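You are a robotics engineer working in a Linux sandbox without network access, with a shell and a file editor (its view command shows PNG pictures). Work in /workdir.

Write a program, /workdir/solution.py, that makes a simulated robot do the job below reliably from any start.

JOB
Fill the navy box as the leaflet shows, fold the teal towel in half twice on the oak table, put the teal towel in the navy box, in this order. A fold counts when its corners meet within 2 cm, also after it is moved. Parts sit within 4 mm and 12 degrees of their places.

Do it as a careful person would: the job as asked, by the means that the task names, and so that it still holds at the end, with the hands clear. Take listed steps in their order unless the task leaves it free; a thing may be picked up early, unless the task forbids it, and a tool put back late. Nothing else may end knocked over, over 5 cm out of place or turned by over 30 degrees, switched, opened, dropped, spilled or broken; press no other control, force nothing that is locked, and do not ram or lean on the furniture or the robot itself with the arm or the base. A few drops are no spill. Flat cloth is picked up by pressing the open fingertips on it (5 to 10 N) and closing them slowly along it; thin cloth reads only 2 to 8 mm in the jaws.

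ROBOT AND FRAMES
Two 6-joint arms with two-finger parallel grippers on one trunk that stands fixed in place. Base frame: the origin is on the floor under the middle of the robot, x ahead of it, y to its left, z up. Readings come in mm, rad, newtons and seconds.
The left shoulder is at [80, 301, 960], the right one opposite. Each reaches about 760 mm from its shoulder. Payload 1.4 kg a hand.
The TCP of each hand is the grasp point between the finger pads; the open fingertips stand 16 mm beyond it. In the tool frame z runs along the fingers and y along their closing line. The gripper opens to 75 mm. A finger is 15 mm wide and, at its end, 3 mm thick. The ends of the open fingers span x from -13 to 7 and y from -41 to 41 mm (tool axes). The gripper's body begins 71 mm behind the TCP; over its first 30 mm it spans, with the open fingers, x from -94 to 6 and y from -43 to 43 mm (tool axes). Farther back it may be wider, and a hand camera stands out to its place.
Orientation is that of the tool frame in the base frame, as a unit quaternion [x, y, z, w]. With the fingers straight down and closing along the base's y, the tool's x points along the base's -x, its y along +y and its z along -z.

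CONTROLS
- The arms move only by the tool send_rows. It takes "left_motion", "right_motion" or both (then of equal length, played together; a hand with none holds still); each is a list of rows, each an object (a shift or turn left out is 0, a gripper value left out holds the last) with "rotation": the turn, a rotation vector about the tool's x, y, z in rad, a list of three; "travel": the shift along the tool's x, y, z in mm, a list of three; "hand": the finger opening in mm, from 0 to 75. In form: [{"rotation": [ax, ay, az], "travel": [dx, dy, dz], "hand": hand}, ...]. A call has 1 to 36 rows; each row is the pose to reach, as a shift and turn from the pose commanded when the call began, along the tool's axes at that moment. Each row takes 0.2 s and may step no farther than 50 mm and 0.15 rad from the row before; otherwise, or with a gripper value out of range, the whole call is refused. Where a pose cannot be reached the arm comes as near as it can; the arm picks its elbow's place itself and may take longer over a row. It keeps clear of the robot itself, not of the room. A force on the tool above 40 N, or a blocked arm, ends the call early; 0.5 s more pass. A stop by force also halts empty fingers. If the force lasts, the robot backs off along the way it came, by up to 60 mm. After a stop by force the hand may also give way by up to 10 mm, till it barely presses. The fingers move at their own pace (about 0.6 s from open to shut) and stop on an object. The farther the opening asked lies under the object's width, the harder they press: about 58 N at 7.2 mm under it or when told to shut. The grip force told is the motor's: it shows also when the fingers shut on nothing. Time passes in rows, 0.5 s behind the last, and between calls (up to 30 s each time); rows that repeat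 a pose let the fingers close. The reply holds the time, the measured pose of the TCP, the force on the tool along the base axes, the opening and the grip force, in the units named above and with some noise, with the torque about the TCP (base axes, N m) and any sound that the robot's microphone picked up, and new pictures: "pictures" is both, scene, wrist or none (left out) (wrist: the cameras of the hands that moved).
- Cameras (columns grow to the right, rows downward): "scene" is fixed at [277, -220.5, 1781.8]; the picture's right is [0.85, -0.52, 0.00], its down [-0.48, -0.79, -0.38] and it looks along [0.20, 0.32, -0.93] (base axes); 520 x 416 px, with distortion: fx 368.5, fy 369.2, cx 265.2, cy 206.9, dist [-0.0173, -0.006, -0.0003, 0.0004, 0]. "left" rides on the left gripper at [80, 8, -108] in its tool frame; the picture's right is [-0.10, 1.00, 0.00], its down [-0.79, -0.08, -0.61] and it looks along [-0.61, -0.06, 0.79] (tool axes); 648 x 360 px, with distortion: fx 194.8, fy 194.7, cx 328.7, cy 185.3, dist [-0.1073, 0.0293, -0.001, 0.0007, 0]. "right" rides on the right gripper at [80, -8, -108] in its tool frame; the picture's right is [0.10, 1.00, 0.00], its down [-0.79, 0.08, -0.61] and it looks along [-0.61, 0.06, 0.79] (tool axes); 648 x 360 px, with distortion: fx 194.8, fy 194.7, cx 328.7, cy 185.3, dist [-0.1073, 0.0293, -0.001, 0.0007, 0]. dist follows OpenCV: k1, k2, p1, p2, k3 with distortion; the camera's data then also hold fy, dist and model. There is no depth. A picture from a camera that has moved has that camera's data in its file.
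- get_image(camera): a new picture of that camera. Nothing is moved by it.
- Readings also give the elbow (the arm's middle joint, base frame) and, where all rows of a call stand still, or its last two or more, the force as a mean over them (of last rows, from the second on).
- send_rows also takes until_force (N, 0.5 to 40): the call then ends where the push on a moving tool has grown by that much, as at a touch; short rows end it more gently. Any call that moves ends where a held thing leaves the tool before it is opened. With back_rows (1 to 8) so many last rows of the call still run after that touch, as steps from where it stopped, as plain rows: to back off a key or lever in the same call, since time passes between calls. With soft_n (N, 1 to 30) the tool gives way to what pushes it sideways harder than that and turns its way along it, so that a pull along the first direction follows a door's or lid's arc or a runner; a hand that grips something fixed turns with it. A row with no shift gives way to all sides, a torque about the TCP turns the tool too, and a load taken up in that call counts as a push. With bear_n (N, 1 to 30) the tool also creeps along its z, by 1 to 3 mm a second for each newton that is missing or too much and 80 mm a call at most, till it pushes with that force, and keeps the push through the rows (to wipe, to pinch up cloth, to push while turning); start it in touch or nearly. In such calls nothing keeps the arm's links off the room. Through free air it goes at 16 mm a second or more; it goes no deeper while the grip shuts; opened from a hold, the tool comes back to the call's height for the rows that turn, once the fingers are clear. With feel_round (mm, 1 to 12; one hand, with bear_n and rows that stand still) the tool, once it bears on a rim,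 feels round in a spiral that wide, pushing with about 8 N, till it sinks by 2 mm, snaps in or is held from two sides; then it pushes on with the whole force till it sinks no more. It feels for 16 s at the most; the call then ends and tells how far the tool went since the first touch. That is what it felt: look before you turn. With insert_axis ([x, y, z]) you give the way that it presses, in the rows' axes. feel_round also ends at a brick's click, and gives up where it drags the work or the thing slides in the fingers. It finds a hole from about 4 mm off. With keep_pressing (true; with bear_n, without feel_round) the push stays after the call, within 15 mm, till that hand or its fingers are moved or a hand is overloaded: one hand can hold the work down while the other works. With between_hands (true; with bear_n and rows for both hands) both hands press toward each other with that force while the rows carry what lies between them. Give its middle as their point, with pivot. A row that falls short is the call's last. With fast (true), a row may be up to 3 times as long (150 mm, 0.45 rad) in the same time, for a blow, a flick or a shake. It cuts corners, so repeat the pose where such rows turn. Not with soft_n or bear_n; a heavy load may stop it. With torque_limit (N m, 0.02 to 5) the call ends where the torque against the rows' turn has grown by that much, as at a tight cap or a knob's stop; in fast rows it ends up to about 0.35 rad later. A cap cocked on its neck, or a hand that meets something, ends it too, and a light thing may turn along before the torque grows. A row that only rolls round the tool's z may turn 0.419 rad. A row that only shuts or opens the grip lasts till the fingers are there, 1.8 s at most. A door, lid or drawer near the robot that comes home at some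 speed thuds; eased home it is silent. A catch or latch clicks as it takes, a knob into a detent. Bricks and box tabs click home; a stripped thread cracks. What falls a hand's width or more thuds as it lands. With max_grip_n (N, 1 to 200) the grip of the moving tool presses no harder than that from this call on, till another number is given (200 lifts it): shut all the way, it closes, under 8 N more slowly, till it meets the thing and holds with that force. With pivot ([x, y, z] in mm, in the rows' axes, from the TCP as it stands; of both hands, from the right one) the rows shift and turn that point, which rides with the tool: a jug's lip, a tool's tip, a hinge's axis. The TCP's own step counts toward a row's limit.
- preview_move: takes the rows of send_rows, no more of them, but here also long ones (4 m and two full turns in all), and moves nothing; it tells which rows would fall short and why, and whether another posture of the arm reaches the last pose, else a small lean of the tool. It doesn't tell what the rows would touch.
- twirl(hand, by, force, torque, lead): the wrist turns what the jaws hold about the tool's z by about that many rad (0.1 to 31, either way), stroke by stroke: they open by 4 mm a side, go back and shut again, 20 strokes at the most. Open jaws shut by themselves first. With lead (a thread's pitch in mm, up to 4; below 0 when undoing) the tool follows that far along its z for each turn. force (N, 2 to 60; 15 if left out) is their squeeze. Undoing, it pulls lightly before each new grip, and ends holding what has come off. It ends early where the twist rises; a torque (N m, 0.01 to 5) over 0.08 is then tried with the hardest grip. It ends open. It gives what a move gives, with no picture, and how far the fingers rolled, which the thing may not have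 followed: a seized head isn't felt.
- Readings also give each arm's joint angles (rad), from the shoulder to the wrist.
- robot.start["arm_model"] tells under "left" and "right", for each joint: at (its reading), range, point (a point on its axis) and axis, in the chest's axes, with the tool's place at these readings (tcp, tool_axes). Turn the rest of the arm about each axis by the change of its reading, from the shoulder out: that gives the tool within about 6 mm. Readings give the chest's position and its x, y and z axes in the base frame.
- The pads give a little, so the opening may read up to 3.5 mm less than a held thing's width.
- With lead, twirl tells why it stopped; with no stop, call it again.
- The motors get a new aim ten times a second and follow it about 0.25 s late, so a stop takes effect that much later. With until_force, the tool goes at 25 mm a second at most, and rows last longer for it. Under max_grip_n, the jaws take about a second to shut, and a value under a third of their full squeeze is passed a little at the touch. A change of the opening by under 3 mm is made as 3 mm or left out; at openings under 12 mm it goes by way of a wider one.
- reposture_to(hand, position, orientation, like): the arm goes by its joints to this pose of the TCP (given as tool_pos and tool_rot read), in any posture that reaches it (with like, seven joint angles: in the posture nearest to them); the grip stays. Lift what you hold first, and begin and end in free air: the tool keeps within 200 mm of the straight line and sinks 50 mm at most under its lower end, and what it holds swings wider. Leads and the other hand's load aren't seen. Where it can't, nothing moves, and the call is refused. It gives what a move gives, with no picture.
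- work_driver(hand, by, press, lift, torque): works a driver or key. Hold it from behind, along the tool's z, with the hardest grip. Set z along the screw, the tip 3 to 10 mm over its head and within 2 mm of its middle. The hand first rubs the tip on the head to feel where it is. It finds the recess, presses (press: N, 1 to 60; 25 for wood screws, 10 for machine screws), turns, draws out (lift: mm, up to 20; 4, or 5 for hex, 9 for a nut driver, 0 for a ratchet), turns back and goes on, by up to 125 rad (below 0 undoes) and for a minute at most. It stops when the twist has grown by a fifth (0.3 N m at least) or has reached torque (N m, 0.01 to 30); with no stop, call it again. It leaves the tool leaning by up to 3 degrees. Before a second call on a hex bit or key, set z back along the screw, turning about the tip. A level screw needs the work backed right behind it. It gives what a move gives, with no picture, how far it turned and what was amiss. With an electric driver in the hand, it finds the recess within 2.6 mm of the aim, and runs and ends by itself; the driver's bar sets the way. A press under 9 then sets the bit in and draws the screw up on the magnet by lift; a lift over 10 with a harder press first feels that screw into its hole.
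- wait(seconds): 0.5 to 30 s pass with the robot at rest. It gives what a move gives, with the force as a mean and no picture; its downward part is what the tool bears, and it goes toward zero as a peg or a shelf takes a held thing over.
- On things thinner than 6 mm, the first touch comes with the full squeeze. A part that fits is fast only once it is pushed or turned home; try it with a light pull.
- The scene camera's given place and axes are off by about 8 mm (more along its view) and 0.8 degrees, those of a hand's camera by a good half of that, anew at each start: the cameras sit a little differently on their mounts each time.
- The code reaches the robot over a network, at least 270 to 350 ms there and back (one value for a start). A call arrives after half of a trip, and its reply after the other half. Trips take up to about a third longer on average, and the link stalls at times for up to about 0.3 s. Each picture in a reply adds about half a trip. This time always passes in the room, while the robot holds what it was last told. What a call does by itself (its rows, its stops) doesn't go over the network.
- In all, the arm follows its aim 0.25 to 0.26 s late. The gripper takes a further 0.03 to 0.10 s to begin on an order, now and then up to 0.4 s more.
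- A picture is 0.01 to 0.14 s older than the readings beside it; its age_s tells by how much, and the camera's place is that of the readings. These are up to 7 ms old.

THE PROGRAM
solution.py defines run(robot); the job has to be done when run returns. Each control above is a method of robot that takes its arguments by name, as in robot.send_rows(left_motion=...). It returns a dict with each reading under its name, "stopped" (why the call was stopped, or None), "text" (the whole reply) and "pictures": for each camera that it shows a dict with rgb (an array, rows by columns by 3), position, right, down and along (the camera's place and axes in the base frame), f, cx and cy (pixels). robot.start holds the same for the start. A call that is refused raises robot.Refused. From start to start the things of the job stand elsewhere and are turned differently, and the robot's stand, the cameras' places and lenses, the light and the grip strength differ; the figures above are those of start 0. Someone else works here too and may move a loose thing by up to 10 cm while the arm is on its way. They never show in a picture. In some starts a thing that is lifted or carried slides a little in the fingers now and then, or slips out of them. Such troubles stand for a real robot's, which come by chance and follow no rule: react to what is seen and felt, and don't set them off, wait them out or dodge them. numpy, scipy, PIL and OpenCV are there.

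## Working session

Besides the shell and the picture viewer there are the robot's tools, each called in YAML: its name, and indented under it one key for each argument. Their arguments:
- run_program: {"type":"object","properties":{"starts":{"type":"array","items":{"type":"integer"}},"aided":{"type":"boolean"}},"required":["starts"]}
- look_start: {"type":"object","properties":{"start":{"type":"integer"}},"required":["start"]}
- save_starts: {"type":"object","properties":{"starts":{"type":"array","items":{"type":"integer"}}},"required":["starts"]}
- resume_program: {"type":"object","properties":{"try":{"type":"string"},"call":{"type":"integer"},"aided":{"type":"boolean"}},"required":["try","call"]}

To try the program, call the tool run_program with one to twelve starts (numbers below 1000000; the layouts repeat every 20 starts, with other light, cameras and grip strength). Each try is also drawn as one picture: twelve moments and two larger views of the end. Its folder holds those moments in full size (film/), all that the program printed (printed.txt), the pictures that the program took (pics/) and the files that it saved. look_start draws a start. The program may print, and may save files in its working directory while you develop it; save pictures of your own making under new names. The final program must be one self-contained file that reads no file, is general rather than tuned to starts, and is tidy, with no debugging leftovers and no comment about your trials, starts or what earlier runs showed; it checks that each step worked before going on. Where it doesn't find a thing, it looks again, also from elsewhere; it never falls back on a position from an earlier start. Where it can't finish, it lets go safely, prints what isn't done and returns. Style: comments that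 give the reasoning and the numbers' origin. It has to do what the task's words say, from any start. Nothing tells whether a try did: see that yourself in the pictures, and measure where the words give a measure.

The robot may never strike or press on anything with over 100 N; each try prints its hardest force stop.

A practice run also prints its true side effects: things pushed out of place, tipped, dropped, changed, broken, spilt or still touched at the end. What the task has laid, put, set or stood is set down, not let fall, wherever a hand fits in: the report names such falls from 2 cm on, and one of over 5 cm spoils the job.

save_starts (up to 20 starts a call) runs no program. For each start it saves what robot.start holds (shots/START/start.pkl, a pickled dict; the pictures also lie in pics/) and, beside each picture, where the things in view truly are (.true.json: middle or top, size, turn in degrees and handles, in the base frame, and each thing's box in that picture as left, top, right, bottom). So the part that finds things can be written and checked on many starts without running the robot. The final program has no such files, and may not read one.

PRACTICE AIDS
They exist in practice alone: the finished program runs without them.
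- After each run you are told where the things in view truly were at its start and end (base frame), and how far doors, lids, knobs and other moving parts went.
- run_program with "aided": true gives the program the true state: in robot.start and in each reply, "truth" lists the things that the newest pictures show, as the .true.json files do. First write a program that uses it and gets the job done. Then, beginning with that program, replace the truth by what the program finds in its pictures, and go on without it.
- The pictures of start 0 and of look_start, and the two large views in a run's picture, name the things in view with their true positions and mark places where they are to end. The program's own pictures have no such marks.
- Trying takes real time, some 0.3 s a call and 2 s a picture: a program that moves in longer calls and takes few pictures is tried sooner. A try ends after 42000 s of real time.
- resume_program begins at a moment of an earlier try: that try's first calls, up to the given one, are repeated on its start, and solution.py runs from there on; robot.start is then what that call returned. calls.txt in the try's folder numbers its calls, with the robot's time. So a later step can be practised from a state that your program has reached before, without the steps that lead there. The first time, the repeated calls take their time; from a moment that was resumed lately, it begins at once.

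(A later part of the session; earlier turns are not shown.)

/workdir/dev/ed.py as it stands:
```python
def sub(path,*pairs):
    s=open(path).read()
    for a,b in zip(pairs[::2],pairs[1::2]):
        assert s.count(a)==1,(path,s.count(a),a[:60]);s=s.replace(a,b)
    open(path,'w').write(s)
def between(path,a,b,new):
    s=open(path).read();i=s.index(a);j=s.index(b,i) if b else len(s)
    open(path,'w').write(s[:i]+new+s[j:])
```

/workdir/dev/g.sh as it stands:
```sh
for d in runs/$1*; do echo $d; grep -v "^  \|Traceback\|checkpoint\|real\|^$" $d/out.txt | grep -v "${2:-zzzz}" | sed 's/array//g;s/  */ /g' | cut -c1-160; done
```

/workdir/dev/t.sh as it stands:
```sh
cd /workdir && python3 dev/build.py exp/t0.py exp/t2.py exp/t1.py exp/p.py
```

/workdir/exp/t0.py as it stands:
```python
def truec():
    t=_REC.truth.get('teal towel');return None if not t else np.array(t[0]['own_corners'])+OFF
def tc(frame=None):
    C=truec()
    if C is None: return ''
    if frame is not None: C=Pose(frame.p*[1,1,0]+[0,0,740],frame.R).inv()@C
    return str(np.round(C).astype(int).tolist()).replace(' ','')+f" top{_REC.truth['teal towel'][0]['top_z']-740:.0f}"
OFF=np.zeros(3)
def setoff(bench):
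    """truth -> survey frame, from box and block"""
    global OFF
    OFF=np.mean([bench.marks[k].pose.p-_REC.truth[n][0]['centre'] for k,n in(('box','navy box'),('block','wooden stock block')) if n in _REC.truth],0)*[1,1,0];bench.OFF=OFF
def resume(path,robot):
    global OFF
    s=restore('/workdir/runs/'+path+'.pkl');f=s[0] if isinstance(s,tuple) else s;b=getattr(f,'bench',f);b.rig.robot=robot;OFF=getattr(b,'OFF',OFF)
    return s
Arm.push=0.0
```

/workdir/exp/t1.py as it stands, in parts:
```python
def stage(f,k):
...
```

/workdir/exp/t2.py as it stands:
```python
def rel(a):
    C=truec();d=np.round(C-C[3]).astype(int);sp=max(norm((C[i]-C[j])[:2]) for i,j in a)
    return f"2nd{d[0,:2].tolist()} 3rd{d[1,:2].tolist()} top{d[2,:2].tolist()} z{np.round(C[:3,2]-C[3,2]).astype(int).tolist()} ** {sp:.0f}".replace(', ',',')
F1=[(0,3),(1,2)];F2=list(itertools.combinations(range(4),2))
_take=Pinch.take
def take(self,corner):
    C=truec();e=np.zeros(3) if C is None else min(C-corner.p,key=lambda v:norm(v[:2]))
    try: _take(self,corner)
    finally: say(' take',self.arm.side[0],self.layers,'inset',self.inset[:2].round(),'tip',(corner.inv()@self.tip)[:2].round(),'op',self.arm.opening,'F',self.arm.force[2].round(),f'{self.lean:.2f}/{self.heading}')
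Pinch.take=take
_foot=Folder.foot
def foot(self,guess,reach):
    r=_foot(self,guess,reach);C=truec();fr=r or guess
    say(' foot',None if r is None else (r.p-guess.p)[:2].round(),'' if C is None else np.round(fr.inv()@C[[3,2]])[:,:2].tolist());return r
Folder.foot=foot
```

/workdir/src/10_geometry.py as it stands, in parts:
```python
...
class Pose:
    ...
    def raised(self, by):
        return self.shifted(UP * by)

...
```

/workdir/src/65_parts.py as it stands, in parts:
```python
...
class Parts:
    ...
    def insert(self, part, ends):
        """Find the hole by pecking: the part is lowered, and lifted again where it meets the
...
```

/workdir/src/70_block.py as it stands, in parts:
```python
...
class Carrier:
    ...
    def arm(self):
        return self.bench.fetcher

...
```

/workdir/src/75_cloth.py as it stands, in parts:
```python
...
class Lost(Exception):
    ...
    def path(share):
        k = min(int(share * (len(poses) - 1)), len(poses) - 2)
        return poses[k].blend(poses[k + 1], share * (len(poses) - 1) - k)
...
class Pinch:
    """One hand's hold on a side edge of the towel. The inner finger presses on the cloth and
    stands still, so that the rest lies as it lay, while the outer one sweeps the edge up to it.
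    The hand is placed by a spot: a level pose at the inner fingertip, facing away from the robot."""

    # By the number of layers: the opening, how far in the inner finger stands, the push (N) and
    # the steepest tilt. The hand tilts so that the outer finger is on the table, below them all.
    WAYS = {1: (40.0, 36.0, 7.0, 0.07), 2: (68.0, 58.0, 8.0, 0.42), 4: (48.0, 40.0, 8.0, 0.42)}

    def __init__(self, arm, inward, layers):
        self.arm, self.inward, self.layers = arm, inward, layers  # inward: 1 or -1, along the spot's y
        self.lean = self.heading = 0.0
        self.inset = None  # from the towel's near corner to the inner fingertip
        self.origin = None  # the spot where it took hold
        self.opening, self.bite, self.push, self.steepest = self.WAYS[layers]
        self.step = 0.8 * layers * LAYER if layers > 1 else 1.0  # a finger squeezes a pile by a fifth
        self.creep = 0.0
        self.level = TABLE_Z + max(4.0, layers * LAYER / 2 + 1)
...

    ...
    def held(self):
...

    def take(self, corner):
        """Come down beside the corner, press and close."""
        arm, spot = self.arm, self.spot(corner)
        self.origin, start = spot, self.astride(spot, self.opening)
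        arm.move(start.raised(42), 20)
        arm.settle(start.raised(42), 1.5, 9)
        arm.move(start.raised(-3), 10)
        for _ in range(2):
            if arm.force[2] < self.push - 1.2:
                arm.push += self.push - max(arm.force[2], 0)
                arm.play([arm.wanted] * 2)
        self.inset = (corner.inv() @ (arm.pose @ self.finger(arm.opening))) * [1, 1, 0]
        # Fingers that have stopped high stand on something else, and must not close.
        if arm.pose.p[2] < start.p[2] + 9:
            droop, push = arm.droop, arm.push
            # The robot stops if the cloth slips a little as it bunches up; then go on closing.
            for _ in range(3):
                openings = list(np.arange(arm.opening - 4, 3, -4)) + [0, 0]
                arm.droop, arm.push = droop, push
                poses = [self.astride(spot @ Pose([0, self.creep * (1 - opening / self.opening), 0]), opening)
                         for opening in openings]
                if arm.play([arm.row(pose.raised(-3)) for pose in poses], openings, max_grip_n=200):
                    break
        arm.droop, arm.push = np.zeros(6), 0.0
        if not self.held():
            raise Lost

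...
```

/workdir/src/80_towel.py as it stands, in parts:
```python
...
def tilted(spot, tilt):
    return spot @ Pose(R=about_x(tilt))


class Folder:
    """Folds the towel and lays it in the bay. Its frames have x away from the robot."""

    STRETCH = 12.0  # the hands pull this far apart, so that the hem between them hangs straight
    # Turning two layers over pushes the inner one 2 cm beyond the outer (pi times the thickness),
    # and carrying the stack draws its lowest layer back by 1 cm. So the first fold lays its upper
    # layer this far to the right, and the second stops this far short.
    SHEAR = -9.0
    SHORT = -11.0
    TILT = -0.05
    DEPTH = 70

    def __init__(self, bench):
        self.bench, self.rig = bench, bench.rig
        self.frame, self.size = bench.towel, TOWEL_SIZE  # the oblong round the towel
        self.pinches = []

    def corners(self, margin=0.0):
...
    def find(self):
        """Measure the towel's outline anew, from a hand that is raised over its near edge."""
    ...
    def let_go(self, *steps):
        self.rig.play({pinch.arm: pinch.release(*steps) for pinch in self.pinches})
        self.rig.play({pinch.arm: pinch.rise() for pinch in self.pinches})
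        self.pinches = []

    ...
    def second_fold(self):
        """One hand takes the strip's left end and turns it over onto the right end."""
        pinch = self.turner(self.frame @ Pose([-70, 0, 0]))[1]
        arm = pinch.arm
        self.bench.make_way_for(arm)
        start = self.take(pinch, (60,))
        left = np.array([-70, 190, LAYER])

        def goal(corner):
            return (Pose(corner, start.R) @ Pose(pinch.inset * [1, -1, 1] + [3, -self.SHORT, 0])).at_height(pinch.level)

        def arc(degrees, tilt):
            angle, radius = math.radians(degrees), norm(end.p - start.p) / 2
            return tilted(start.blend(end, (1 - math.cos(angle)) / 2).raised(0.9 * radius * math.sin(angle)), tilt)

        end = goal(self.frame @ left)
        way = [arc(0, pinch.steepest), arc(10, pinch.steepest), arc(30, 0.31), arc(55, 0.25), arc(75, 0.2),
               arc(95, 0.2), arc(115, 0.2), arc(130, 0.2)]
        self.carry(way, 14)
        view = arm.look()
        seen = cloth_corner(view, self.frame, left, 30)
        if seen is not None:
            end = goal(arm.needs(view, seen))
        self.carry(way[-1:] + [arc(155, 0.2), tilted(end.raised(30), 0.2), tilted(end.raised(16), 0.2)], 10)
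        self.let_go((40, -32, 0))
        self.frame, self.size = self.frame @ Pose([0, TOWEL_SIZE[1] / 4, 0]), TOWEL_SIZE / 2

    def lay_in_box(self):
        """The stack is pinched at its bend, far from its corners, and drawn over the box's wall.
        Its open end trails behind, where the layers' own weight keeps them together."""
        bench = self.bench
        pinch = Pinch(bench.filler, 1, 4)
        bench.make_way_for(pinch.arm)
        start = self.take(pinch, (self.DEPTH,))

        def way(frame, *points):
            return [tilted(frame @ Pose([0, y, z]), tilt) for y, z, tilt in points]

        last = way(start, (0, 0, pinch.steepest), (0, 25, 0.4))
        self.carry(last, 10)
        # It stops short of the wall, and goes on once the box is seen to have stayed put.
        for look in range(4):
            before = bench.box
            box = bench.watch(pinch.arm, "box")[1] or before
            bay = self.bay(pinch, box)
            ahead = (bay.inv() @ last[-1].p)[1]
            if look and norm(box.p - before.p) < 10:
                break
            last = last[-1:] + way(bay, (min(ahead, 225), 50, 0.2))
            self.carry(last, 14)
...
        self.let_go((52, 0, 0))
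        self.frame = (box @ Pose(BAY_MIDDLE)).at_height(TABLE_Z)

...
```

View /workdir/view/a.png

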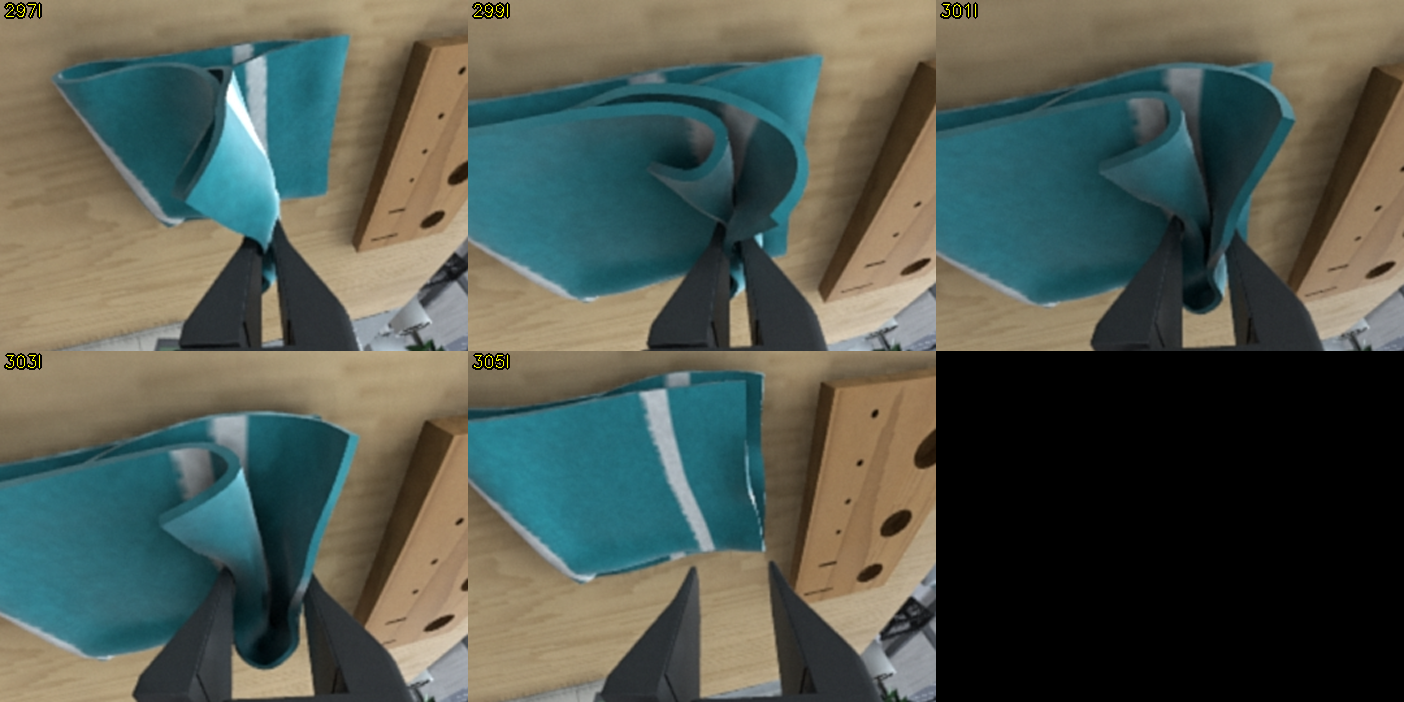

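```bash
cd /workdir && python3 - <<'E'
import sys;sys.path.insert(0,'dev')
from ed import *
sub('src/80_towel.py','''arc(30, 0.31), arc(55, 0.25), arc(75, 0.2),
               arc(95, 0.2), arc(115, 0.2), arc(130, 0.2)]''','''arc(30, 0.3), arc(55, 0.15), arc(75, 0.0),
               arc(95, -0.1), arc(115, -0.2), arc(130, -0.3)]''',
'''[arc(155, 0.2), tilted(end.raised(30), 0.2), tilted(end.raised(16), 0.2)], 10)
        self.let_go((40, -32, 0))''','''[arc(155, -0.5), tilted(end.raised(30), -0.6), tilted(end.raised(16), -0.6)], 10)
        self.let_go((32, -18, 7), (32, -40, 16))''','SHORT = -11.0\n    TILT = -0.05\n    DEPTH = 70','SHORT = -3.0\n    TILT = -0.3','(self.DEPTH,)','(70,)')
sub('src/75_cloth.py','4: (48.0, 40.0, 8.0, 0.42)','4: (50.0, 42.0, 8.0, 0.32)','self.creep = 0.0','self.creep = 6.0 * (layers == 4)',
'''        if not self.held():
            raise Lost''','''        if not self.held() or self.layers == 4 and arm.opening < 6:
            raise Lost''')
E
cat > exp/p.py <<'E'
def run(robot):
    f=resume('058_start6/ck_t1',robot);f.find();stage(f,1);stage(f,2)
E
sh dev/t.sh
```

```text
2399 lines
```

resume_program:
  try: "058_start6"
  call: 286
  aided: true

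```text
start 6: the program ran to its end; ended at 621 s after 33 calls; force stops 0; side effects: none; picture: runs/064_start6/film.png
truly, at the start (base frame, mm): white gift ball middle [732.0, 383.0, 761.0], turned -121.0 degrees; yellow gift ball middle [488.0, 523.0, 761.0], turned -53.0 degrees; pink gift ball middle [414.0, 453.0, 761.0], turned 97.0 degrees; orange golf tee middle [369.0, 295.0, 781.0], turned -90.0 degrees; orange golf tee middle [404.0, 296.0, 781.0], turned -90.0 degrees; orange golf tee middle [440.0, 296.0, 781.0], turned -90.0 degrees; orange golf tee middle [476.0, 296.0, 781.0], turned -90.0 degrees; silver pitch repairer middle [524.0, 295.0, 782.0], turned -90.0 degrees; red ball marker middle [574.0, 295.0, 766.0], turned -90.0 degrees; teal towel middle [514.0, 6.0, 743.0], its own corners [[382.0, 212.0, 743.0], [360.0, -168.0, 743.0], [637.0, -194.0, 743.0], [659.0, 185.0, 745.0]], 100% lying open; oak table top [640.0, 0.0, 740.0], turned -90.0 degrees; navy box top [561.0, -335.0, 746.0], turned -90.0 degrees; wooden stock block middle [475.0, 332.0, 751.0], turned -90.0 degrees; navy box middle [500.0, -335.0, 757.0], turned -90.0 degrees
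truly, at the end (base frame, mm): white gift ball middle [427.0, -260.0, 777.0], turned 110.0 degrees; yellow gift ball middle [427.0, -335.0, 777.0], turned 150.0 degrees; pink gift ball middle [427.0, -410.0, 777.0], turned -83.0 degrees; orange golf tee middle [369.0, -326.0, 781.0], turned -136.0 degrees; orange golf tee middle [369.0, -295.0, 781.0], turned -127.0 degrees; orange golf tee middle [369.0, -263.0, 781.0], turned -105.0 degrees; orange golf tee middle [368.0, -233.0, 781.0], turned -107.0 degrees; silver pitch repairer middle [367.0, -368.0, 782.0], turned -90.0 degrees; red ball marker middle [367.0, -422.0, 766.0], turned -90.0 degrees; teal towel middle [566.0, -339.0, 759.0], its own corners [[500.0, -245.0, 755.0], [496.0, -250.0, 766.0], [497.0, -260.0, 768.0], [504.0, -247.0, 749.0]], 27% lying open; oak table top [640.0, 0.0, 740.0], turned -90.0 degrees; navy box top [561.0, -335.0, 746.0], turned -90.0 degrees; navy box middle [500.0, -335.0, 757.0], turned -90.0 degrees; wooden stock block middle [477.0, 459.0, 751.0], turned -89.0 degrees
```

resume_program:
  try: "058_start6"
  call: 286
  aided: true

```text
start 6: the program ran to its end; ended at 626 s after 33 calls; force stops 0; side effects: none; picture: runs/065_start6/film.png
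truly, at the start (base frame, mm): white gift ball middle [732.0, 383.0, 761.0], turned -121.0 degrees; yellow gift ball middle [488.0, 523.0, 761.0], turned -53.0 degrees; pink gift ball middle [414.0, 453.0, 761.0], turned 97.0 degrees; orange golf tee middle [369.0, 295.0, 781.0], turned -90.0 degrees; orange golf tee middle [404.0, 296.0, 781.0], turned -90.0 degrees; orange golf tee middle [440.0, 296.0, 781.0], turned -90.0 degrees; orange golf tee middle [476.0, 296.0, 781.0], turned -90.0 degrees; silver pitch repairer middle [524.0, 295.0, 782.0], turned -90.0 degrees; red ball marker middle [574.0, 295.0, 766.0], turned -90.0 degrees; teal towel middle [514.0, 6.0, 743.0], its own corners [[382.0, 212.0, 743.0], [360.0, -168.0, 743.0], [637.0, -194.0, 743.0], [659.0, 185.0, 745.0]], 100% lying open; oak table top [640.0, 0.0, 740.0], turned -90.0 degrees; navy box top [561.0, -335.0, 746.0], turned -90.0 degrees; wooden stock block middle [475.0, 332.0, 751.0], turned -90.0 degrees; navy box middle [500.0, -335.0, 757.0], turned -90.0 degrees
truly, at the end (base frame, mm): white gift ball middle [427.0, -260.0, 777.0], turned 110.0 degrees; yellow gift ball middle [427.0, -335.0, 777.0], turned 150.0 degrees; pink gift ball middle [427.0, -410.0, 777.0], turned -83.0 degrees; orange golf tee middle [369.0, -326.0, 781.0], turned -136.0 degrees; orange golf tee middle [369.0, -295.0, 781.0], turned -127.0 degrees; orange golf tee middle [369.0, -263.0, 781.0], turned -105.0 degrees; orange golf tee middle [368.0, -233.0, 781.0], turned -107.0 degrees; silver pitch repairer middle [367.0, -368.0, 782.0], turned -90.0 degrees; red ball marker middle [367.0, -422.0, 766.0], turned -90.0 degrees; teal towel middle [563.0, -338.0, 759.0], its own corners [[495.0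, -244.0, 755.0], [492.0, -250.0, 766.0], [494.0, -258.0, 769.0], [500.0, -248.0, 749.0]], 26% lying open; oak table top [640.0, 0.0, 740.0], turned -90.0 degrees; navy box top [561.0, -335.0, 746.0], turned -90.0 degrees; navy box middle [500.0, -335.0, 757.0], turned -90.0 degrees; wooden stock block middle [477.0, 459.0, 751.0], turned -89.0 degrees
```

resume_program:
  try: "058_start6"
  call: 286
  aided: true

```text
start 6: the program ran to its end; ended at 625 s after 32 calls; force stops 0; side effects: none; picture: runs/066_start6/film.png
truly, at the start (base frame, mm): white gift ball middle [732.0, 383.0, 761.0], turned -121.0 degrees; yellow gift ball middle [488.0, 523.0, 761.0], turned -53.0 degrees; pink gift ball middle [414.0, 453.0, 761.0], turned 97.0 degrees; orange golf tee middle [369.0, 295.0, 781.0], turned -90.0 degrees; orange golf tee middle [404.0, 296.0, 781.0], turned -90.0 degrees; orange golf tee middle [440.0, 296.0, 781.0], turned -90.0 degrees; orange golf tee middle [476.0, 296.0, 781.0], turned -90.0 degrees; silver pitch repairer middle [524.0, 295.0, 782.0], turned -90.0 degrees; red ball marker middle [574.0, 295.0, 766.0], turned -90.0 degrees; teal towel middle [514.0, 6.0, 743.0], its own corners [[382.0, 212.0, 743.0], [360.0, -168.0, 743.0], [637.0, -194.0, 743.0], [659.0, 185.0, 745.0]], 100% lying open; oak table top [640.0, 0.0, 740.0], turned -90.0 degrees; navy box top [561.0, -335.0, 746.0], turned -90.0 degrees; wooden stock block middle [475.0, 332.0, 751.0], turned -90.0 degrees; navy box middle [500.0, -335.0, 757.0], turned -90.0 degrees
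truly, at the end (base frame, mm): white gift ball middle [427.0, -260.0, 777.0], turned 110.0 degrees; yellow gift ball middle [427.0, -335.0, 777.0], turned 150.0 degrees; pink gift ball middle [427.0, -410.0, 777.0], turned -83.0 degrees; orange golf tee middle [369.0, -326.0, 781.0], turned -136.0 degrees; orange golf tee middle [369.0, -295.0, 781.0], turned -127.0 degrees; orange golf tee middle [369.0, -263.0, 781.0], turned -105.0 degrees; orange golf tee middle [368.0, -233.0, 781.0], turned -107.0 degrees; silver pitch repairer middle [367.0, -368.0, 782.0], turned -90.0 degrees; red ball marker middle [367.0, -422.0, 766.0], turned -90.0 degrees; teal towel middle [557.0, -338.0, 759.0], its own corners [[483.0, -250.0, 754.0], [487.0, -245.0, 767.0], [492.0, -260.0, 769.0], [489.0, -253.0, 749.0]], 26% lying open; oak table top [640.0, 0.0, 740.0], turned -90.0 degrees; navy box top [561.0, -335.0, 746.0], turned -90.0 degrees; navy box middle [500.0, -335.0, 757.0], turned -90.0 degrees; wooden stock block middle [477.0, 459.0, 751.0], turned -89.0 degrees
```

```bash
cd /workdir && for r in 064 065 066; do sh dev/g.sh $r; done; python3 dev/flip.py 064 065 066
```

```text
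runs/064_start6
[295 563] take l 2 inset [58. 57.] tip [64. 37.] op 7.7 F 8.0 0.25/0.0
[302 578] STAGE 1 [132. 177.] 2nd[-3,7] 3rd[-4,0] top[0,-12] z[5,19,19] ** 19
[310 598] take r 4 inset [69. 41.] tip [71. 43.] op 8.6 F 8.0 0.20/0.0
[319 620] STAGE 2 [158. 192.] 2nd[-4,2] 3rd[-8,-3] top[-7,-13] z[6,17,19] ** 15 bay[ 2. -2.]
runs/065_start6
[295 567] take l 2 inset [59. 57.] tip [64. 41.] op 7.4 F 7.0 0.25/0.0
[302 583] STAGE 1 [138. 178.] 2nd[-4,8] 3rd[-3,1] top[1,-9] z[5,18,19] ** 18
[310 603] take r 4 inset [69. 42.] tip [74. 47.] op 9.1 F 7.0 0.25/0.0
[319 625] STAGE 2 [155. 189.] 2nd[-5,4] 3rd[-8,-2] top[-6,-10] z[6,17,20] ** 14 bay[-3. 2.]
runs/066_start6
[294 561] take l 2 inset [59. 58.] tip [64. 42.] op 8.3 F 7.0 0.25/0.0
[301 577] STAGE 1 [139. 188.] 2nd[-4,8] 3rd[4,12] top[5,-9] z[5,19,21] ** 21
[309 602] take r 4 inset [68. 42.] tip [76. 47.] op 8.6 F 4.0 0.25/0.0
[318 624] STAGE 2 [158. 192.] 2nd[-6,3] 3rd[-2,8] top[3,-7] z[5,18,20] ** 16 bay[-8. -2.]
064_start6 R [-7,11] bite [51,55] skid [5,-20] 7.7 5.8 seen [-6,-13] end [53,-63,18] moved [-3,-21] 3rd [-4,0] top [0,-12]
065_start6 R [-7,11] bite [52,57] skid [5,-16] 7.4 5.8 seen [-9,-8] end [55,-59,19] moved [-2,-17] 3rd [-3,1] top [1,-9]
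066_start6 R [-7,11] bite [51,57] skid [6,-15] 8.3 5.8 seen [-7,-7] end [58,-58,19] moved [-2,-16] 3rd [4,12] top [5,-9]
```

```bash
cd /workdir && wc -l src/* && cat src/80_towel* && cat src/90_run*
```

```text
    14 src/00_head.py
   160 src/10_geometry.py
   243 src/20_view.py
    78 src/25_things.py
   203 src/30_survey.py
   114 src/35_find.py
   254 src/40_rig.py
   214 src/50_bench.py
   138 src/60_balls.py
   243 src/65_parts.py
   155 src/70_block.py
   187 src/75_cloth.py
   252 src/80_towel.py
    34 src/90_run.py
  2289 total


# ---------------------------------------------------------------- folding the towel

def tilted(spot, tilt):
    return spot @ Pose(R=about_x(tilt))


class Folder:
    """Folds the towel and lays it in the bay. Its frames have x away from the robot."""

    STRETCH = 12.0  # the hands pull this far apart, so that the hem between them hangs straight
    # Turning two layers over pushes the inner one 2 cm beyond the outer (pi times the thickness),
    # and carrying the stack draws its lowest layer back by 1 cm. So the first fold lays its upper
    # layer this far to the right, and the second stops this far short.
    SHEAR = -9.0
    SHORT = -3.0
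    TILT = -0.3

    def __init__(self, bench):
        self.bench, self.rig = bench, bench.rig
        self.frame, self.size = bench.towel, TOWEL_SIZE  # the oblong round the towel
        self.pinches = []

    def corners(self, margin=0.0):
        return self.frame @ (np.r_[self.size / 2 + margin, 0] * grid(1, 1))

    def find(self):
        """Measure the towel's outline anew, from a hand that is raised over its near edge."""
        bench = self.bench
        for _ in range(5):
            arm = self.rig.left if self.frame.p[1] > 0 else self.rig.right
            _, y, z = SHOULDER[arm.side]
            place = np.clip([self.corners()[:, 0].min() + 30, self.frame.p[1], z], [215, y - 160, z], [420, y + 160, z])
            bench.make_way_for(arm)
            arm.travel(arm.eased(Pose(place, FINGERS_DOWN)), WIDE_OPEN)
            view = arm.look()
            outline = cloth_outline(view)
            self.frame, self.size = outline or bench.search({"towel": cloth_outline})["towel"]
            # It counts if all of it is in the picture, and about where the hand expected it.
            if (outline and view.inside(view.project(self.corners(12))).all()
                    and abs(np.clip(self.frame.p[1], y - 160, y + 160) - place[1]) < 60):
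                return
        raise Trouble("cannot see the whole towel")

    def sight(self, pinch, depths):
        """Hover by the near corner on a pinch's side. Gives its pose, as that arm's readings
        need it. A finger may hide it, so it is sought from up to three places."""
        arm = pinch.arm
        corner = np.r_[self.size * [-0.5, -0.5 * pinch.inward], LAYER * pinch.layers / 2]
        if pinch.plan(self.frame @ Pose(corner), depths) == math.inf:
            raise Trouble("the towel lies out of reach")
        astride = pinch.astride(pinch.spot(self.frame @ Pose(corner)), pinch.opening)
        for inward, height in ((0, 70), (-25, 80), (45, 110)):
            shift = self.frame.R @ [min(45 - pinch.inset[0], 0), inward * pinch.inward, height]
            arm.travel(arm.eased(astride.shifted(shift)), pinch.opening, TABLE_Z + 80 if inward else SAFE_Z)
            view = arm.look()
            seen = cloth_corner(view, self.frame, corner, 30)
            if seen is not None:
                return Pose(arm.needs(view, seen), self.frame.R)
        raise Lost

    def take(self, pinch, depths):
        corner = self.sight(pinch, depths)
        if pinch.plan(corner, depths) == math.inf:
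            raise Trouble("the towel lies out of reach")
        self.pinches.append(pinch)
        pinch.take(corner)
        return pinch.spot(corner)

    def carry(self, poses, speed, offsets=None):
        """Move the pinches as one through these poses, each at its offset. After a stop that
        leaves the cloth in the fingers, they go on from where they are."""
        way, offsets = paced(through(poses), speed), offsets or [np.zeros(3)]
        tracks = {pinch.arm: pinch.rows([pose @ Pose(offset) for pose in way])
                  for pinch, offset in zip(self.pinches, offsets)}
        for _ in range(3):
            whole = self.rig.play({arm: (rows, 0) for arm, rows in tracks.items()})
            if not all(pinch.held() for pinch in self.pinches):
                raise Lost
            if whole:
                return
            reached = sum(np.linalg.norm(np.array(rows) - arm.joints, axis=1) for arm, rows in tracks.items()).argmin()
            tracks = {arm: rows[reached:] for arm, rows in tracks.items()}

    def let_go(self, *steps):
        self.rig.play({pinch.arm: pinch.release(*steps) for pinch in self.pinches})
        self.rig.play({pinch.arm: pinch.rise() for pinch in self.pinches})
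        self.pinches = []

    def put_down(self):
        """Give up: what the hands still hold is laid down where they took it."""
        tracks = {pinch.arm: (pinch.arm.line(pinch.arm.wanted, pinch.rows([pinch.origin.raised(12)])[0], 14), 0)
                  for pinch in self.pinches if pinch.held()}
        if tracks:
            self.rig.play(tracks)
        if self.pinches:
            self.let_go((52, 0, 0))

    def turner(self, bed):
        """The cost of turning the once folded towel's right end over, and the pinch for it."""
        ends = [bed @ Pose([0, y, 0]) for y in (90, -TOWEL_SIZE[1] / 2)]
        pinches = [Pinch(arm, 1, 2) for arm in self.rig.arms.values()]
        return min(((sum(pinch.plan(end, (60,)) for end in ends), pinch) for pinch in pinches), key=lambda way: way[0])

    def bed(self):
        """Where the middle of the once folded towel's near edge is to lie: square to the box,
        7 cm or more beside it as suits the arms' reach, and no nearer than the box's wall, which
        is sure to be on the table."""
        box = self.bench.box
        x, y, _ = box @ [28 - BOX_SIZE[0] / 2, BOX_SIZE[1] / 2 + 70 + TOWEL_SIZE[1] / 2, 0]
        return min((Pose([max(x, 313), y + more, TABLE_Z], about_z(box.yaw)) for more in range(0, 101, 25)),
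                   key=lambda bed: self.turner(bed)[0] + Pinch(self.bench.filler, 1, 4).plan(bed, (70,)) / 2)

    def foot(self, guess, reach):
        """The frame of the hanging towel's lower edge, as it lies on the table, or None.
        Each hand's camera sights the corner on its side."""
        frame, ends, shifts = (guess @ Pose([70, 0, 0])).at_height(TABLE_Z), [], []
        for pinch in self.pinches:
            view, corner = pinch.arm.look(), np.array([-70, -pinch.inward * TOWEL_SIZE[1] / 2, LAYER / 2])
            seen = cloth_corner(view, frame, corner, reach)
            if seen is not None:
                ends.append(pinch.arm.needs(view, seen))
                shifts.append((ends[-1] - frame @ corner) * [1, 1, 0])
        if len(ends) == 2:
            return between(*ends).at_height(guess.p[2])
        return guess.shifted(shifts[0]) if ends else None

    def first_fold(self):
        """Both hands lift the near edge till the towel hangs. They set the other edge down
        toward the robot, lay the lower half out ahead of it and bring their edge back on top."""
        pinches = [Pinch(self.rig.left, -1, 1), Pinch(self.rig.right, 1, 1)]
        for pinch in pinches:
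            self.take(pinch, (12, 26, 40))
        ends = [pinch.tip - self.frame.R[:, 0] * pinch.inset[0] for pinch in pinches]
        start, bed = (frame.at_height(pinches[0].level) for frame in (between(*ends), self.bed() @ Pose([-28, 15, 0])))

        def way(frame, *points):
            return [frame @ Pose([x, 0, z]) for x, z in points]

        def carry(poses, speed, stretch=self.STRETCH):
            half = (norm(ends[0] - ends[1]) + stretch) / 2
            self.carry(poses, speed, [[pinch.inset[0], -pinch.inward * half, 0] for pinch in pinches])
            return poses[-1:]

        last = carry(way(start, (0, 0), (0, 30)), 15, 0.0)
        last = carry(last + way(start, (40, 120), (90, 200), (70, 262), (40, 285)) + way(bed, (-57, 285)), 28)
        self.rig.robot.wait(seconds=1.5)  # the swinging dies down
        last = carry(last + way(bed, (-57, 245), (-22, 222), (33, 195), (98, 145)), 14)
        # The cameras see little behind the hands, so the foot may only show on the way back.
        foot, reach = bed @ Pose([20, -10, 0]), 90
        for points in (((92, 125), (76, 115), (54, 98)), ((34, 76),), ()):
            seen = self.foot(foot, reach)
            if seen is not None:
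                foot, reach = seen, 40
            if points:
                last = carry(last + way(foot, *points), 14)
        if reach > 40:
            raise Lost
        middle = (pinches[0].inset[1] + pinches[1].inset[1]) / 2
        carry(last + way(foot @ Pose([0, middle - self.SHEAR, 0]), (12, 50), (0, 20), (0, 14)), 8)
        # Each pinch leaves an arch that holds 12 mm of cloth; the inner fingers stroke it out.
        self.let_go((60, 0, 0), (60, 0, -16), (75, -32, -16), (75, -32, -16), (50, 8, -16), (50, 8, -16), (50, 8, 12))
        self.frame, self.size = (foot @ Pose([70, 0, 0])).at_height(TABLE_Z), TOWEL_SIZE * [0.5, 1]

    def second_fold(self):
        """One hand takes the strip's left end and turns it over onto the right end."""
        pinch = self.turner(self.frame @ Pose([-70, 0, 0]))[1]
        arm = pinch.arm
        self.bench.make_way_for(arm)
        start = self.take(pinch, (60,))
        left = np.array([-70, 190, LAYER])

        def goal(corner):
            return (Pose(corner, start.R) @ Pose(pinch.inset * [1, -1, 1] + [3, -self.SHORT, 0])).at_height(pinch.level)

        def arc(degrees, tilt):
            angle, radius = math.radians(degrees), norm(end.p - start.p) / 2
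            return tilted(start.blend(end, (1 - math.cos(angle)) / 2).raised(0.9 * radius * math.sin(angle)), tilt)

        end = goal(self.frame @ left)
        way = [arc(0, pinch.steepest), arc(10, pinch.steepest), arc(30, 0.3), arc(55, 0.15), arc(75, 0.0),
               arc(95, -0.1), arc(115, -0.2), arc(130, -0.3)]
        self.carry(way, 14)
        view = arm.look()
        seen = cloth_corner(view, self.frame, left, 30)
        if seen is not None:
            end = goal(arm.needs(view, seen))
        self.carry(way[-1:] + [arc(155, -0.5), tilted(end.raised(30), -0.6), tilted(end.raised(16), -0.6)], 10)
        self.let_go((32, -18, 7), (32, -40, 16))
        self.frame, self.size = self.frame @ Pose([0, TOWEL_SIZE[1] / 4, 0]), TOWEL_SIZE / 2

    def lay_in_box(self):
        """The stack is pinched at its bend, far from its corners, and drawn over the box's wall.
        Its open end trails behind, where the layers' own weight keeps them together."""
        bench = self.bench
        pinch = Pinch(bench.filler, 1, 4)
        bench.make_way_for(pinch.arm)
        start = self.take(pinch, (70,))

        def way(frame, *points):
            return [tilted(frame @ Pose([0, y, z]), tilt) for y, z, tilt in points]

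        last = way(start, (0, 0, pinch.steepest), (0, 25, 0.4))
        self.carry(last, 10)
        # It stops short of the wall, and goes on once the box is seen to have stayed put.
        for look in range(4):
            before = bench.box
            box = bench.watch(pinch.arm, "box")[1] or before
            bay = self.bay(pinch, box)
            ahead = (bay.inv() @ last[-1].p)[1]
            if look and norm(box.p - before.p) < 10:
                break
            last = last[-1:] + way(bay, (min(ahead, 225), 50, 0.2))
            self.carry(last, 14)
        rest = [(y, z, self.TILT) for y, z in ((170, 60), (70, 60), (15, 40)) if y < ahead]
        self.carry(last[-1:] + way(bay, *rest, (-12, 22, self.TILT)), 12)
        self.let_go((52, 0, 0))
        self.frame = (box @ Pose(BAY_MIDDLE)).at_height(TABLE_Z)

    def bay(self, pinch, box):
        """The spot at which a pinch has the stack in the middle of the bay."""
        return pinch.spot(box @ Pose(BAY_MIDDLE - [*TOWEL_SIZE / 4, 0])).at_height(TABLE_Z + BOX_FLOOR + 8)

    def boxed(self):
        """Whether the towel's outline lies within the bay (196 by 238 mm), as far as can be seen."""
        return within(self.bench.box.inv() @ self.corners(), BAY_MIDDLE[:2], (226, 274)).all()

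    def finish(self):
        """The towel's outline tells which step is due, and so whether the last one worked.
        Halved, a side comes out up to 2 cm longer, for the bend and the wavy hem."""
        for _ in range(9):
            self.find()
            halved = self.size < TOWEL_SIZE / 2 + [22, 35]
            if halved.all() and not self.boxed():
                self.bench.find_again("box")
            if self.boxed():
                return
            try:
                if halved.all():
                    self.lay_in_box()
                elif self.size[1] < TOWEL_SIZE[1] - 70:
                    raise Trouble("the towel lies crumpled")
                elif halved[0]:
                    self.second_fold()
                else:
                    self.first_fold()
            except Lost:
                pass
            finally:
                self.put_down()
        raise Trouble("the towel could not be handled")


# ---------------------------------------------------------------- the job

def steps(bench, carrier):
    """The steps in their order, each with the words for it."""
    def bring_block():
        if carrier.needed():
            carrier.bring()

    return ([("look round", bench.look_round), ("bring the block within reach", bring_block)]
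            + [(f"box the {colour} ball", lambda colour=colour: Balls(bench).box(colour)) for colour in BALL_CUPS]
            + [(f"box {part.name}", lambda part=part: Parts(bench).box(part)) for part in PARTS]
            + [("clear the towel", lambda: carrier.put_aside(Folder(bench).bed())),
               ("fold the towel twice and lay it in the box", lambda: Folder(bench).finish())])


def run(robot):
    bench = Bench(robot)
    carrier = Carrier(bench)
    job = steps(bench, carrier)
    tidying = [(f"empty the {side} hand", arm.set_down) for side, arm in bench.rig.arms.items()]
    tidying += [("put the block back", carrier.put_back), ("draw the arms back", bench.park)]
    undone = []
    for k, (words, step) in enumerate(job + tidying):
        # The job's steps have their order, so none is begun after one that failed.
        if undone and k < len(job):
            undone.append(words)
            continue
        try:
            step()
        except (Trouble, robot.Refused) as trouble:
            undone.append(f"{words} ({trouble})")
    print("Not done: " + "; ".join(undone) if undone else "Done.")
```

```bash
cd /workdir && cat src/75_cloth* && cat dev/b.sh dev/t.sh dev/g.sh && cat dev/build.py && cat exp/p.py
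```

```text
# ---------------------------------------------------------------- seeing and holding cloth

class Lost(Exception):
    """The towel is not where it was thought to be, or no longer in the fingers."""


def rim_of_cloth(inner, outer):
    """Green less 0.9 of red is zero on wood, lit or shaded, so shadows make no edge."""
    step = (inner - outer) @ [-0.9, 1.0, 0.0]
    return step * 2, is_teal(inner) & ~is_teal(outer) & ~is_pale(outer) & (step > 10)


def with_stripes(teal, cells):
    """A map of teal cells, with the towel's white stripes filled in up to so many cells wide."""
    return cv2.morphologyEx(np.uint8(teal), cv2.MORPH_CLOSE, np.ones((cells + 1, cells + 1), np.uint8)) > 0


def cloth_outline(view):
    """The smallest oblong round the cloth in a picture: its pose, with x away from the robot,
    and its size. None if there is too little. The less it covers, the thicker it must lie."""
    layers = 2
    for _ in range(2):
        teal = is_teal(view.colours(view.project(TABLE_MAP + UP * LAYER * min(layers, 4))))
        patches = ndimage.label(with_stripes(ndimage.binary_opening(teal, np.ones((3, 3))), 6))[0]
        cells = TABLE_MAP[patches == np.bincount(patches[patches > 0], minlength=1).argmax()]
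        layers = TOWEL_SIZE.prod() / (len(cells) * CELL ** 2)
        if not 0.7 < layers < 12:
            return None
    middle, size, degrees = cv2.minAreaRect(np.float32(cells[:, :2]))
    quarters = round(degrees / 90)
    size = np.array(size)[::-1 if quarters % 2 else 1] + CELL / 2
    return Pose([*middle, TABLE_Z], about_z(math.radians(degrees - 90 * quarters))), size


def cloth_corner(view, frame, corner, reach):
    """A corner of the towel's outline, or None. It is sought within reach of `corner`, which is
    given in a frame that has the towel round its origin."""
    signs = np.sign(corner[:2])
    # Roughly, it is where cloth fills a square and bare strips lie beyond two of its sides.
    offsets, at = (grid(size, 2.0).reshape(size + 1, -1, 3) for size in (reach + 40, 40))
    offsets = offsets * [*signs, 1]
    points = frame @ (corner + offsets)
    pixels = view.project(points)
    shown, cloth = view.inside(pixels) & ~view.behind_hand(points), with_stripes(is_teal(view.colours(pixels)), 12)
    shares = np.array([cv2.filter2D(np.float32(layer & shown), -1, np.float32(area / area.sum()))[20:-20, 20:-20]
                       for layer, area in ((cloth, within(at, -13, (26, 26))),
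                                           (~cloth, within(at, (4, -20), (8, 40))),
                                           (~cloth, within(at, (-20, 9), (40, 18))))])
    score = shares.sum(0) * (shares.min(0) > 0.6)
    if score.max() < 2.3:
        return None
    rough = corner + offsets[20:-20, 20:-20].reshape(-1, 3)[score.argmax()]

    def draw(values):
        """The two edges up to 6 cm from the corner; values are its shift and their turns."""
        tip = rough + [values[0], values[1], 0]
        edges = []
        for axis, angle in enumerate(values[2:]):
            along, out = (about_z(angle)[:, k] * signs[k] for k in (axis, 1 - axis))
            edges.append(Outline.line(tip - along * 6, tip - along * 60, 24, out))
        return Outline.joined(edges).placed(frame).drawn(view)

    fit = fit_edges(view, draw, [4, 4, 0.08, 0.08], rim_of_cloth, (8, 4, 2))
    return frame @ (rough + [fit.values[0], fit.values[1], 0])


def between(left, right):
    """The level pose midway between two points, with its y toward the left one."""
    return Pose((left + right) / 2, about_z(math.atan2(right[0] - left[0], left[1] - right[1])))


def through(poses):
    """A path through these poses."""
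    def path(share):
        k = min(int(share * (len(poses) - 1)), len(poses) - 2)
        return poses[k].blend(poses[k + 1], share * (len(poses) - 1) - k)
    return path


class Pinch:
    """One hand's hold on a side edge of the towel. The inner finger presses on the cloth and
    stands still, so that the rest lies as it lay, while the outer one sweeps the edge up to it.
    The hand is placed by a spot: a level pose at the inner fingertip, facing away from the robot."""

    # By the number of layers: the opening, how far in the inner finger stands, the push (N) and
    # the steepest tilt. The hand tilts so that the outer finger is on the table, below them all.
    WAYS = {1: (40.0, 36.0, 7.0, 0.07), 2: (68.0, 58.0, 8.0, 0.42), 4: (50.0, 42.0, 8.0, 0.32)}

    def __init__(self, arm, inward, layers):
        self.arm, self.inward, self.layers = arm, inward, layers  # inward: 1 or -1, along the spot's y
        self.lean = self.heading = 0.0
        self.inset = None  # from the towel's near corner to the inner fingertip
        self.origin = None  # the spot where it took hold
        self.opening, self.bite, self.push, self.steepest = self.WAYS[layers]
        self.step = 0.8 * layers * LAYER if layers > 1 else 1.0  # a finger squeezes a pile by a fifth
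        self.creep = 6.0 * (layers == 4)
        self.level = TABLE_Z + max(4.0, layers * LAYER / 2 + 1)
        self.width = 4.0 if layers == 1 else 8.0

    def finger(self, opening):
        """The inner fingertip's lowest corner, in the tool's frame."""
        return np.array([6.0 if self.lean > 0.05 else -4.0, self.inward * opening / 2, 16.0])

    @property
    def tip(self):
        return self.arm.pose @ self.finger(self.width)

    def pose(self, spot, tilt=0.0, opening=None):
        R = spot.R @ about_z(self.heading) @ about_x(self.inward * tilt) @ hand_axes(0, self.lean)
        return holding(spot.p, R, self.finger(opening or self.width))

    def astride(self, spot, opening):
        opening = max(opening, self.width + 3)
        tilt = min(math.asin(min(self.step / opening, 1)), self.steepest)
        return self.pose(spot.at_height(TABLE_Z + max(4, opening * math.sin(tilt) + 1)), tilt, opening)

    def spot(self, corner):
        """Where the inner finger belongs, for the pose of the towel's corner."""
        return (corner @ Pose(self.inset)).at_height(self.level)

    def plan(self, corner, depths):
        """Choose how far behind the corner to pinch, with a lean and a heading that the arm can
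        take there. Gives their cost."""
        ways = itertools.product(depths, np.arange(-0.6, 0.7, 0.05), (0.0, 0.2, -0.2, 0.4, -0.4, 0.6, -0.6))
        for cost, depth, self.lean, self.heading in sorted(
                (way[0] / 15 + abs(way[1] - 0.2) + 4 * abs(way[2]), *way) for way in ways):
            self.inset = np.array([depth, self.inward * self.bite * math.cos(self.heading), 0])
            spot = self.spot(corner)
            poses = self.astride(spot, self.opening), self.astride(spot, 0)
            if min(map(self.arm.slack, poses)) > REACH_MARGIN:
                return cost
        return math.inf

    def held(self):
        return 1.4 < self.arm.opening < 8 + 3 * self.layers

    def take(self, corner):
        """Come down beside the corner, press and close."""
        arm, spot = self.arm, self.spot(corner)
        self.origin, start = spot, self.astride(spot, self.opening)
        arm.move(start.raised(42), 20)
        arm.settle(start.raised(42), 1.5, 9)
        arm.move(start.raised(-3), 10)
        for _ in range(2):
            if arm.force[2] < self.push - 1.2:
                arm.push += self.push - max(arm.force[2], 0)
                arm.play([arm.wanted] * 2)
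        self.inset = (corner.inv() @ (arm.pose @ self.finger(arm.opening))) * [1, 1, 0]
        # Fingers that have stopped high stand on something else, and must not close.
        if arm.pose.p[2] < start.p[2] + 9:
            droop, push = arm.droop, arm.push
            # The robot stops if the cloth slips a little as it bunches up; then go on closing.
            for _ in range(3):
                openings = list(np.arange(arm.opening - 4, 3, -4)) + [0, 0]
                arm.droop, arm.push = droop, push
                poses = [self.astride(spot @ Pose([0, self.creep * (1 - opening / self.opening), 0]), opening)
                         for opening in openings]
                if arm.play([arm.row(pose.raised(-3)) for pose in poses], openings, max_grip_n=200):
                    break
        arm.droop, arm.push = np.zeros(6), 0.0
        if not self.held() or self.layers == 4 and arm.opening < 6:
            raise Lost

    def rows(self, spots):
        """Rows for spots that may be tilted about their x."""
        tilts = [math.asin(spot.R[2, 1]) for spot in spots]
        poses = [self.pose(spot @ Pose(R=about_x(-tilt)), tilt) for spot, tilt in zip(spots, tilts)]
        return [self.arm.row(self.arm.eased(pose, self.finger(self.width), 0.02)) for pose in poses]

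    def release(self, *steps):
        """A track that lets go. Each step gives the opening, and how far the inner finger is by
        then to have gone outward and up."""
        arm = self.arm
        start = arm.rig.survey.tool(arm.side, arm.wanted)
        away = unit(start.R[:, 1] * [1, 1, 0]) * -self.inward
        steps = np.array([(self.width, 0, 0), *steps], float)
        openings, outs, ups = np.vstack([np.linspace(a, b, 5)[1:] for a, b in zip(steps, steps[1:])]).T
        poses = [start.shifted(away * ((opening - self.width) / 2 + out) + UP * up)
                 for opening, out, up in zip(openings, outs, ups)]
        return [arm.row(arm.eased(pose, margin=0.0)) for pose in poses], openings

    def rise(self):
        """A track that lifts the open fingers clear."""
        arm = self.arm
        return arm.line(arm.wanted, arm.row(arm.eased(arm.pose.raised(80))), 15), None
cd /workdir && python3 dev/build.py exp/t0.py exp/t2.py exp/trace.py exp/full.py $@
cd /workdir && python3 dev/build.py exp/t0.py exp/t2.py exp/t1.py exp/p.py
for d in runs/$1*; do echo $d; grep -v "^  \|Traceback\|checkpoint\|real\|^$" $d/out.txt | grep -v "${2:-zzzz}" | sed 's/array//g;s/  */ /g' | cut -c1-160; done
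"""python3 dev/build.py [final | exp files...]"""
import glob,sys
s=''.join(open(f).read() for f in sorted(glob.glob('/workdir/src/*.py')))
if sys.argv[1:]!=['final']:
    for f in sys.argv[1:]: s+='\n\n'+open(f).read()
    s+=open('/workdir/dev/wrap.py').read()
compile(s,'solution.py','exec')
open('/workdir/solution.py','w').write(s);print(len(s.split('\n')),'lines')
def run(robot):
    f=resume('058_start6/ck_t1',robot);f.find();stage(f,1);stage(f,2)
```

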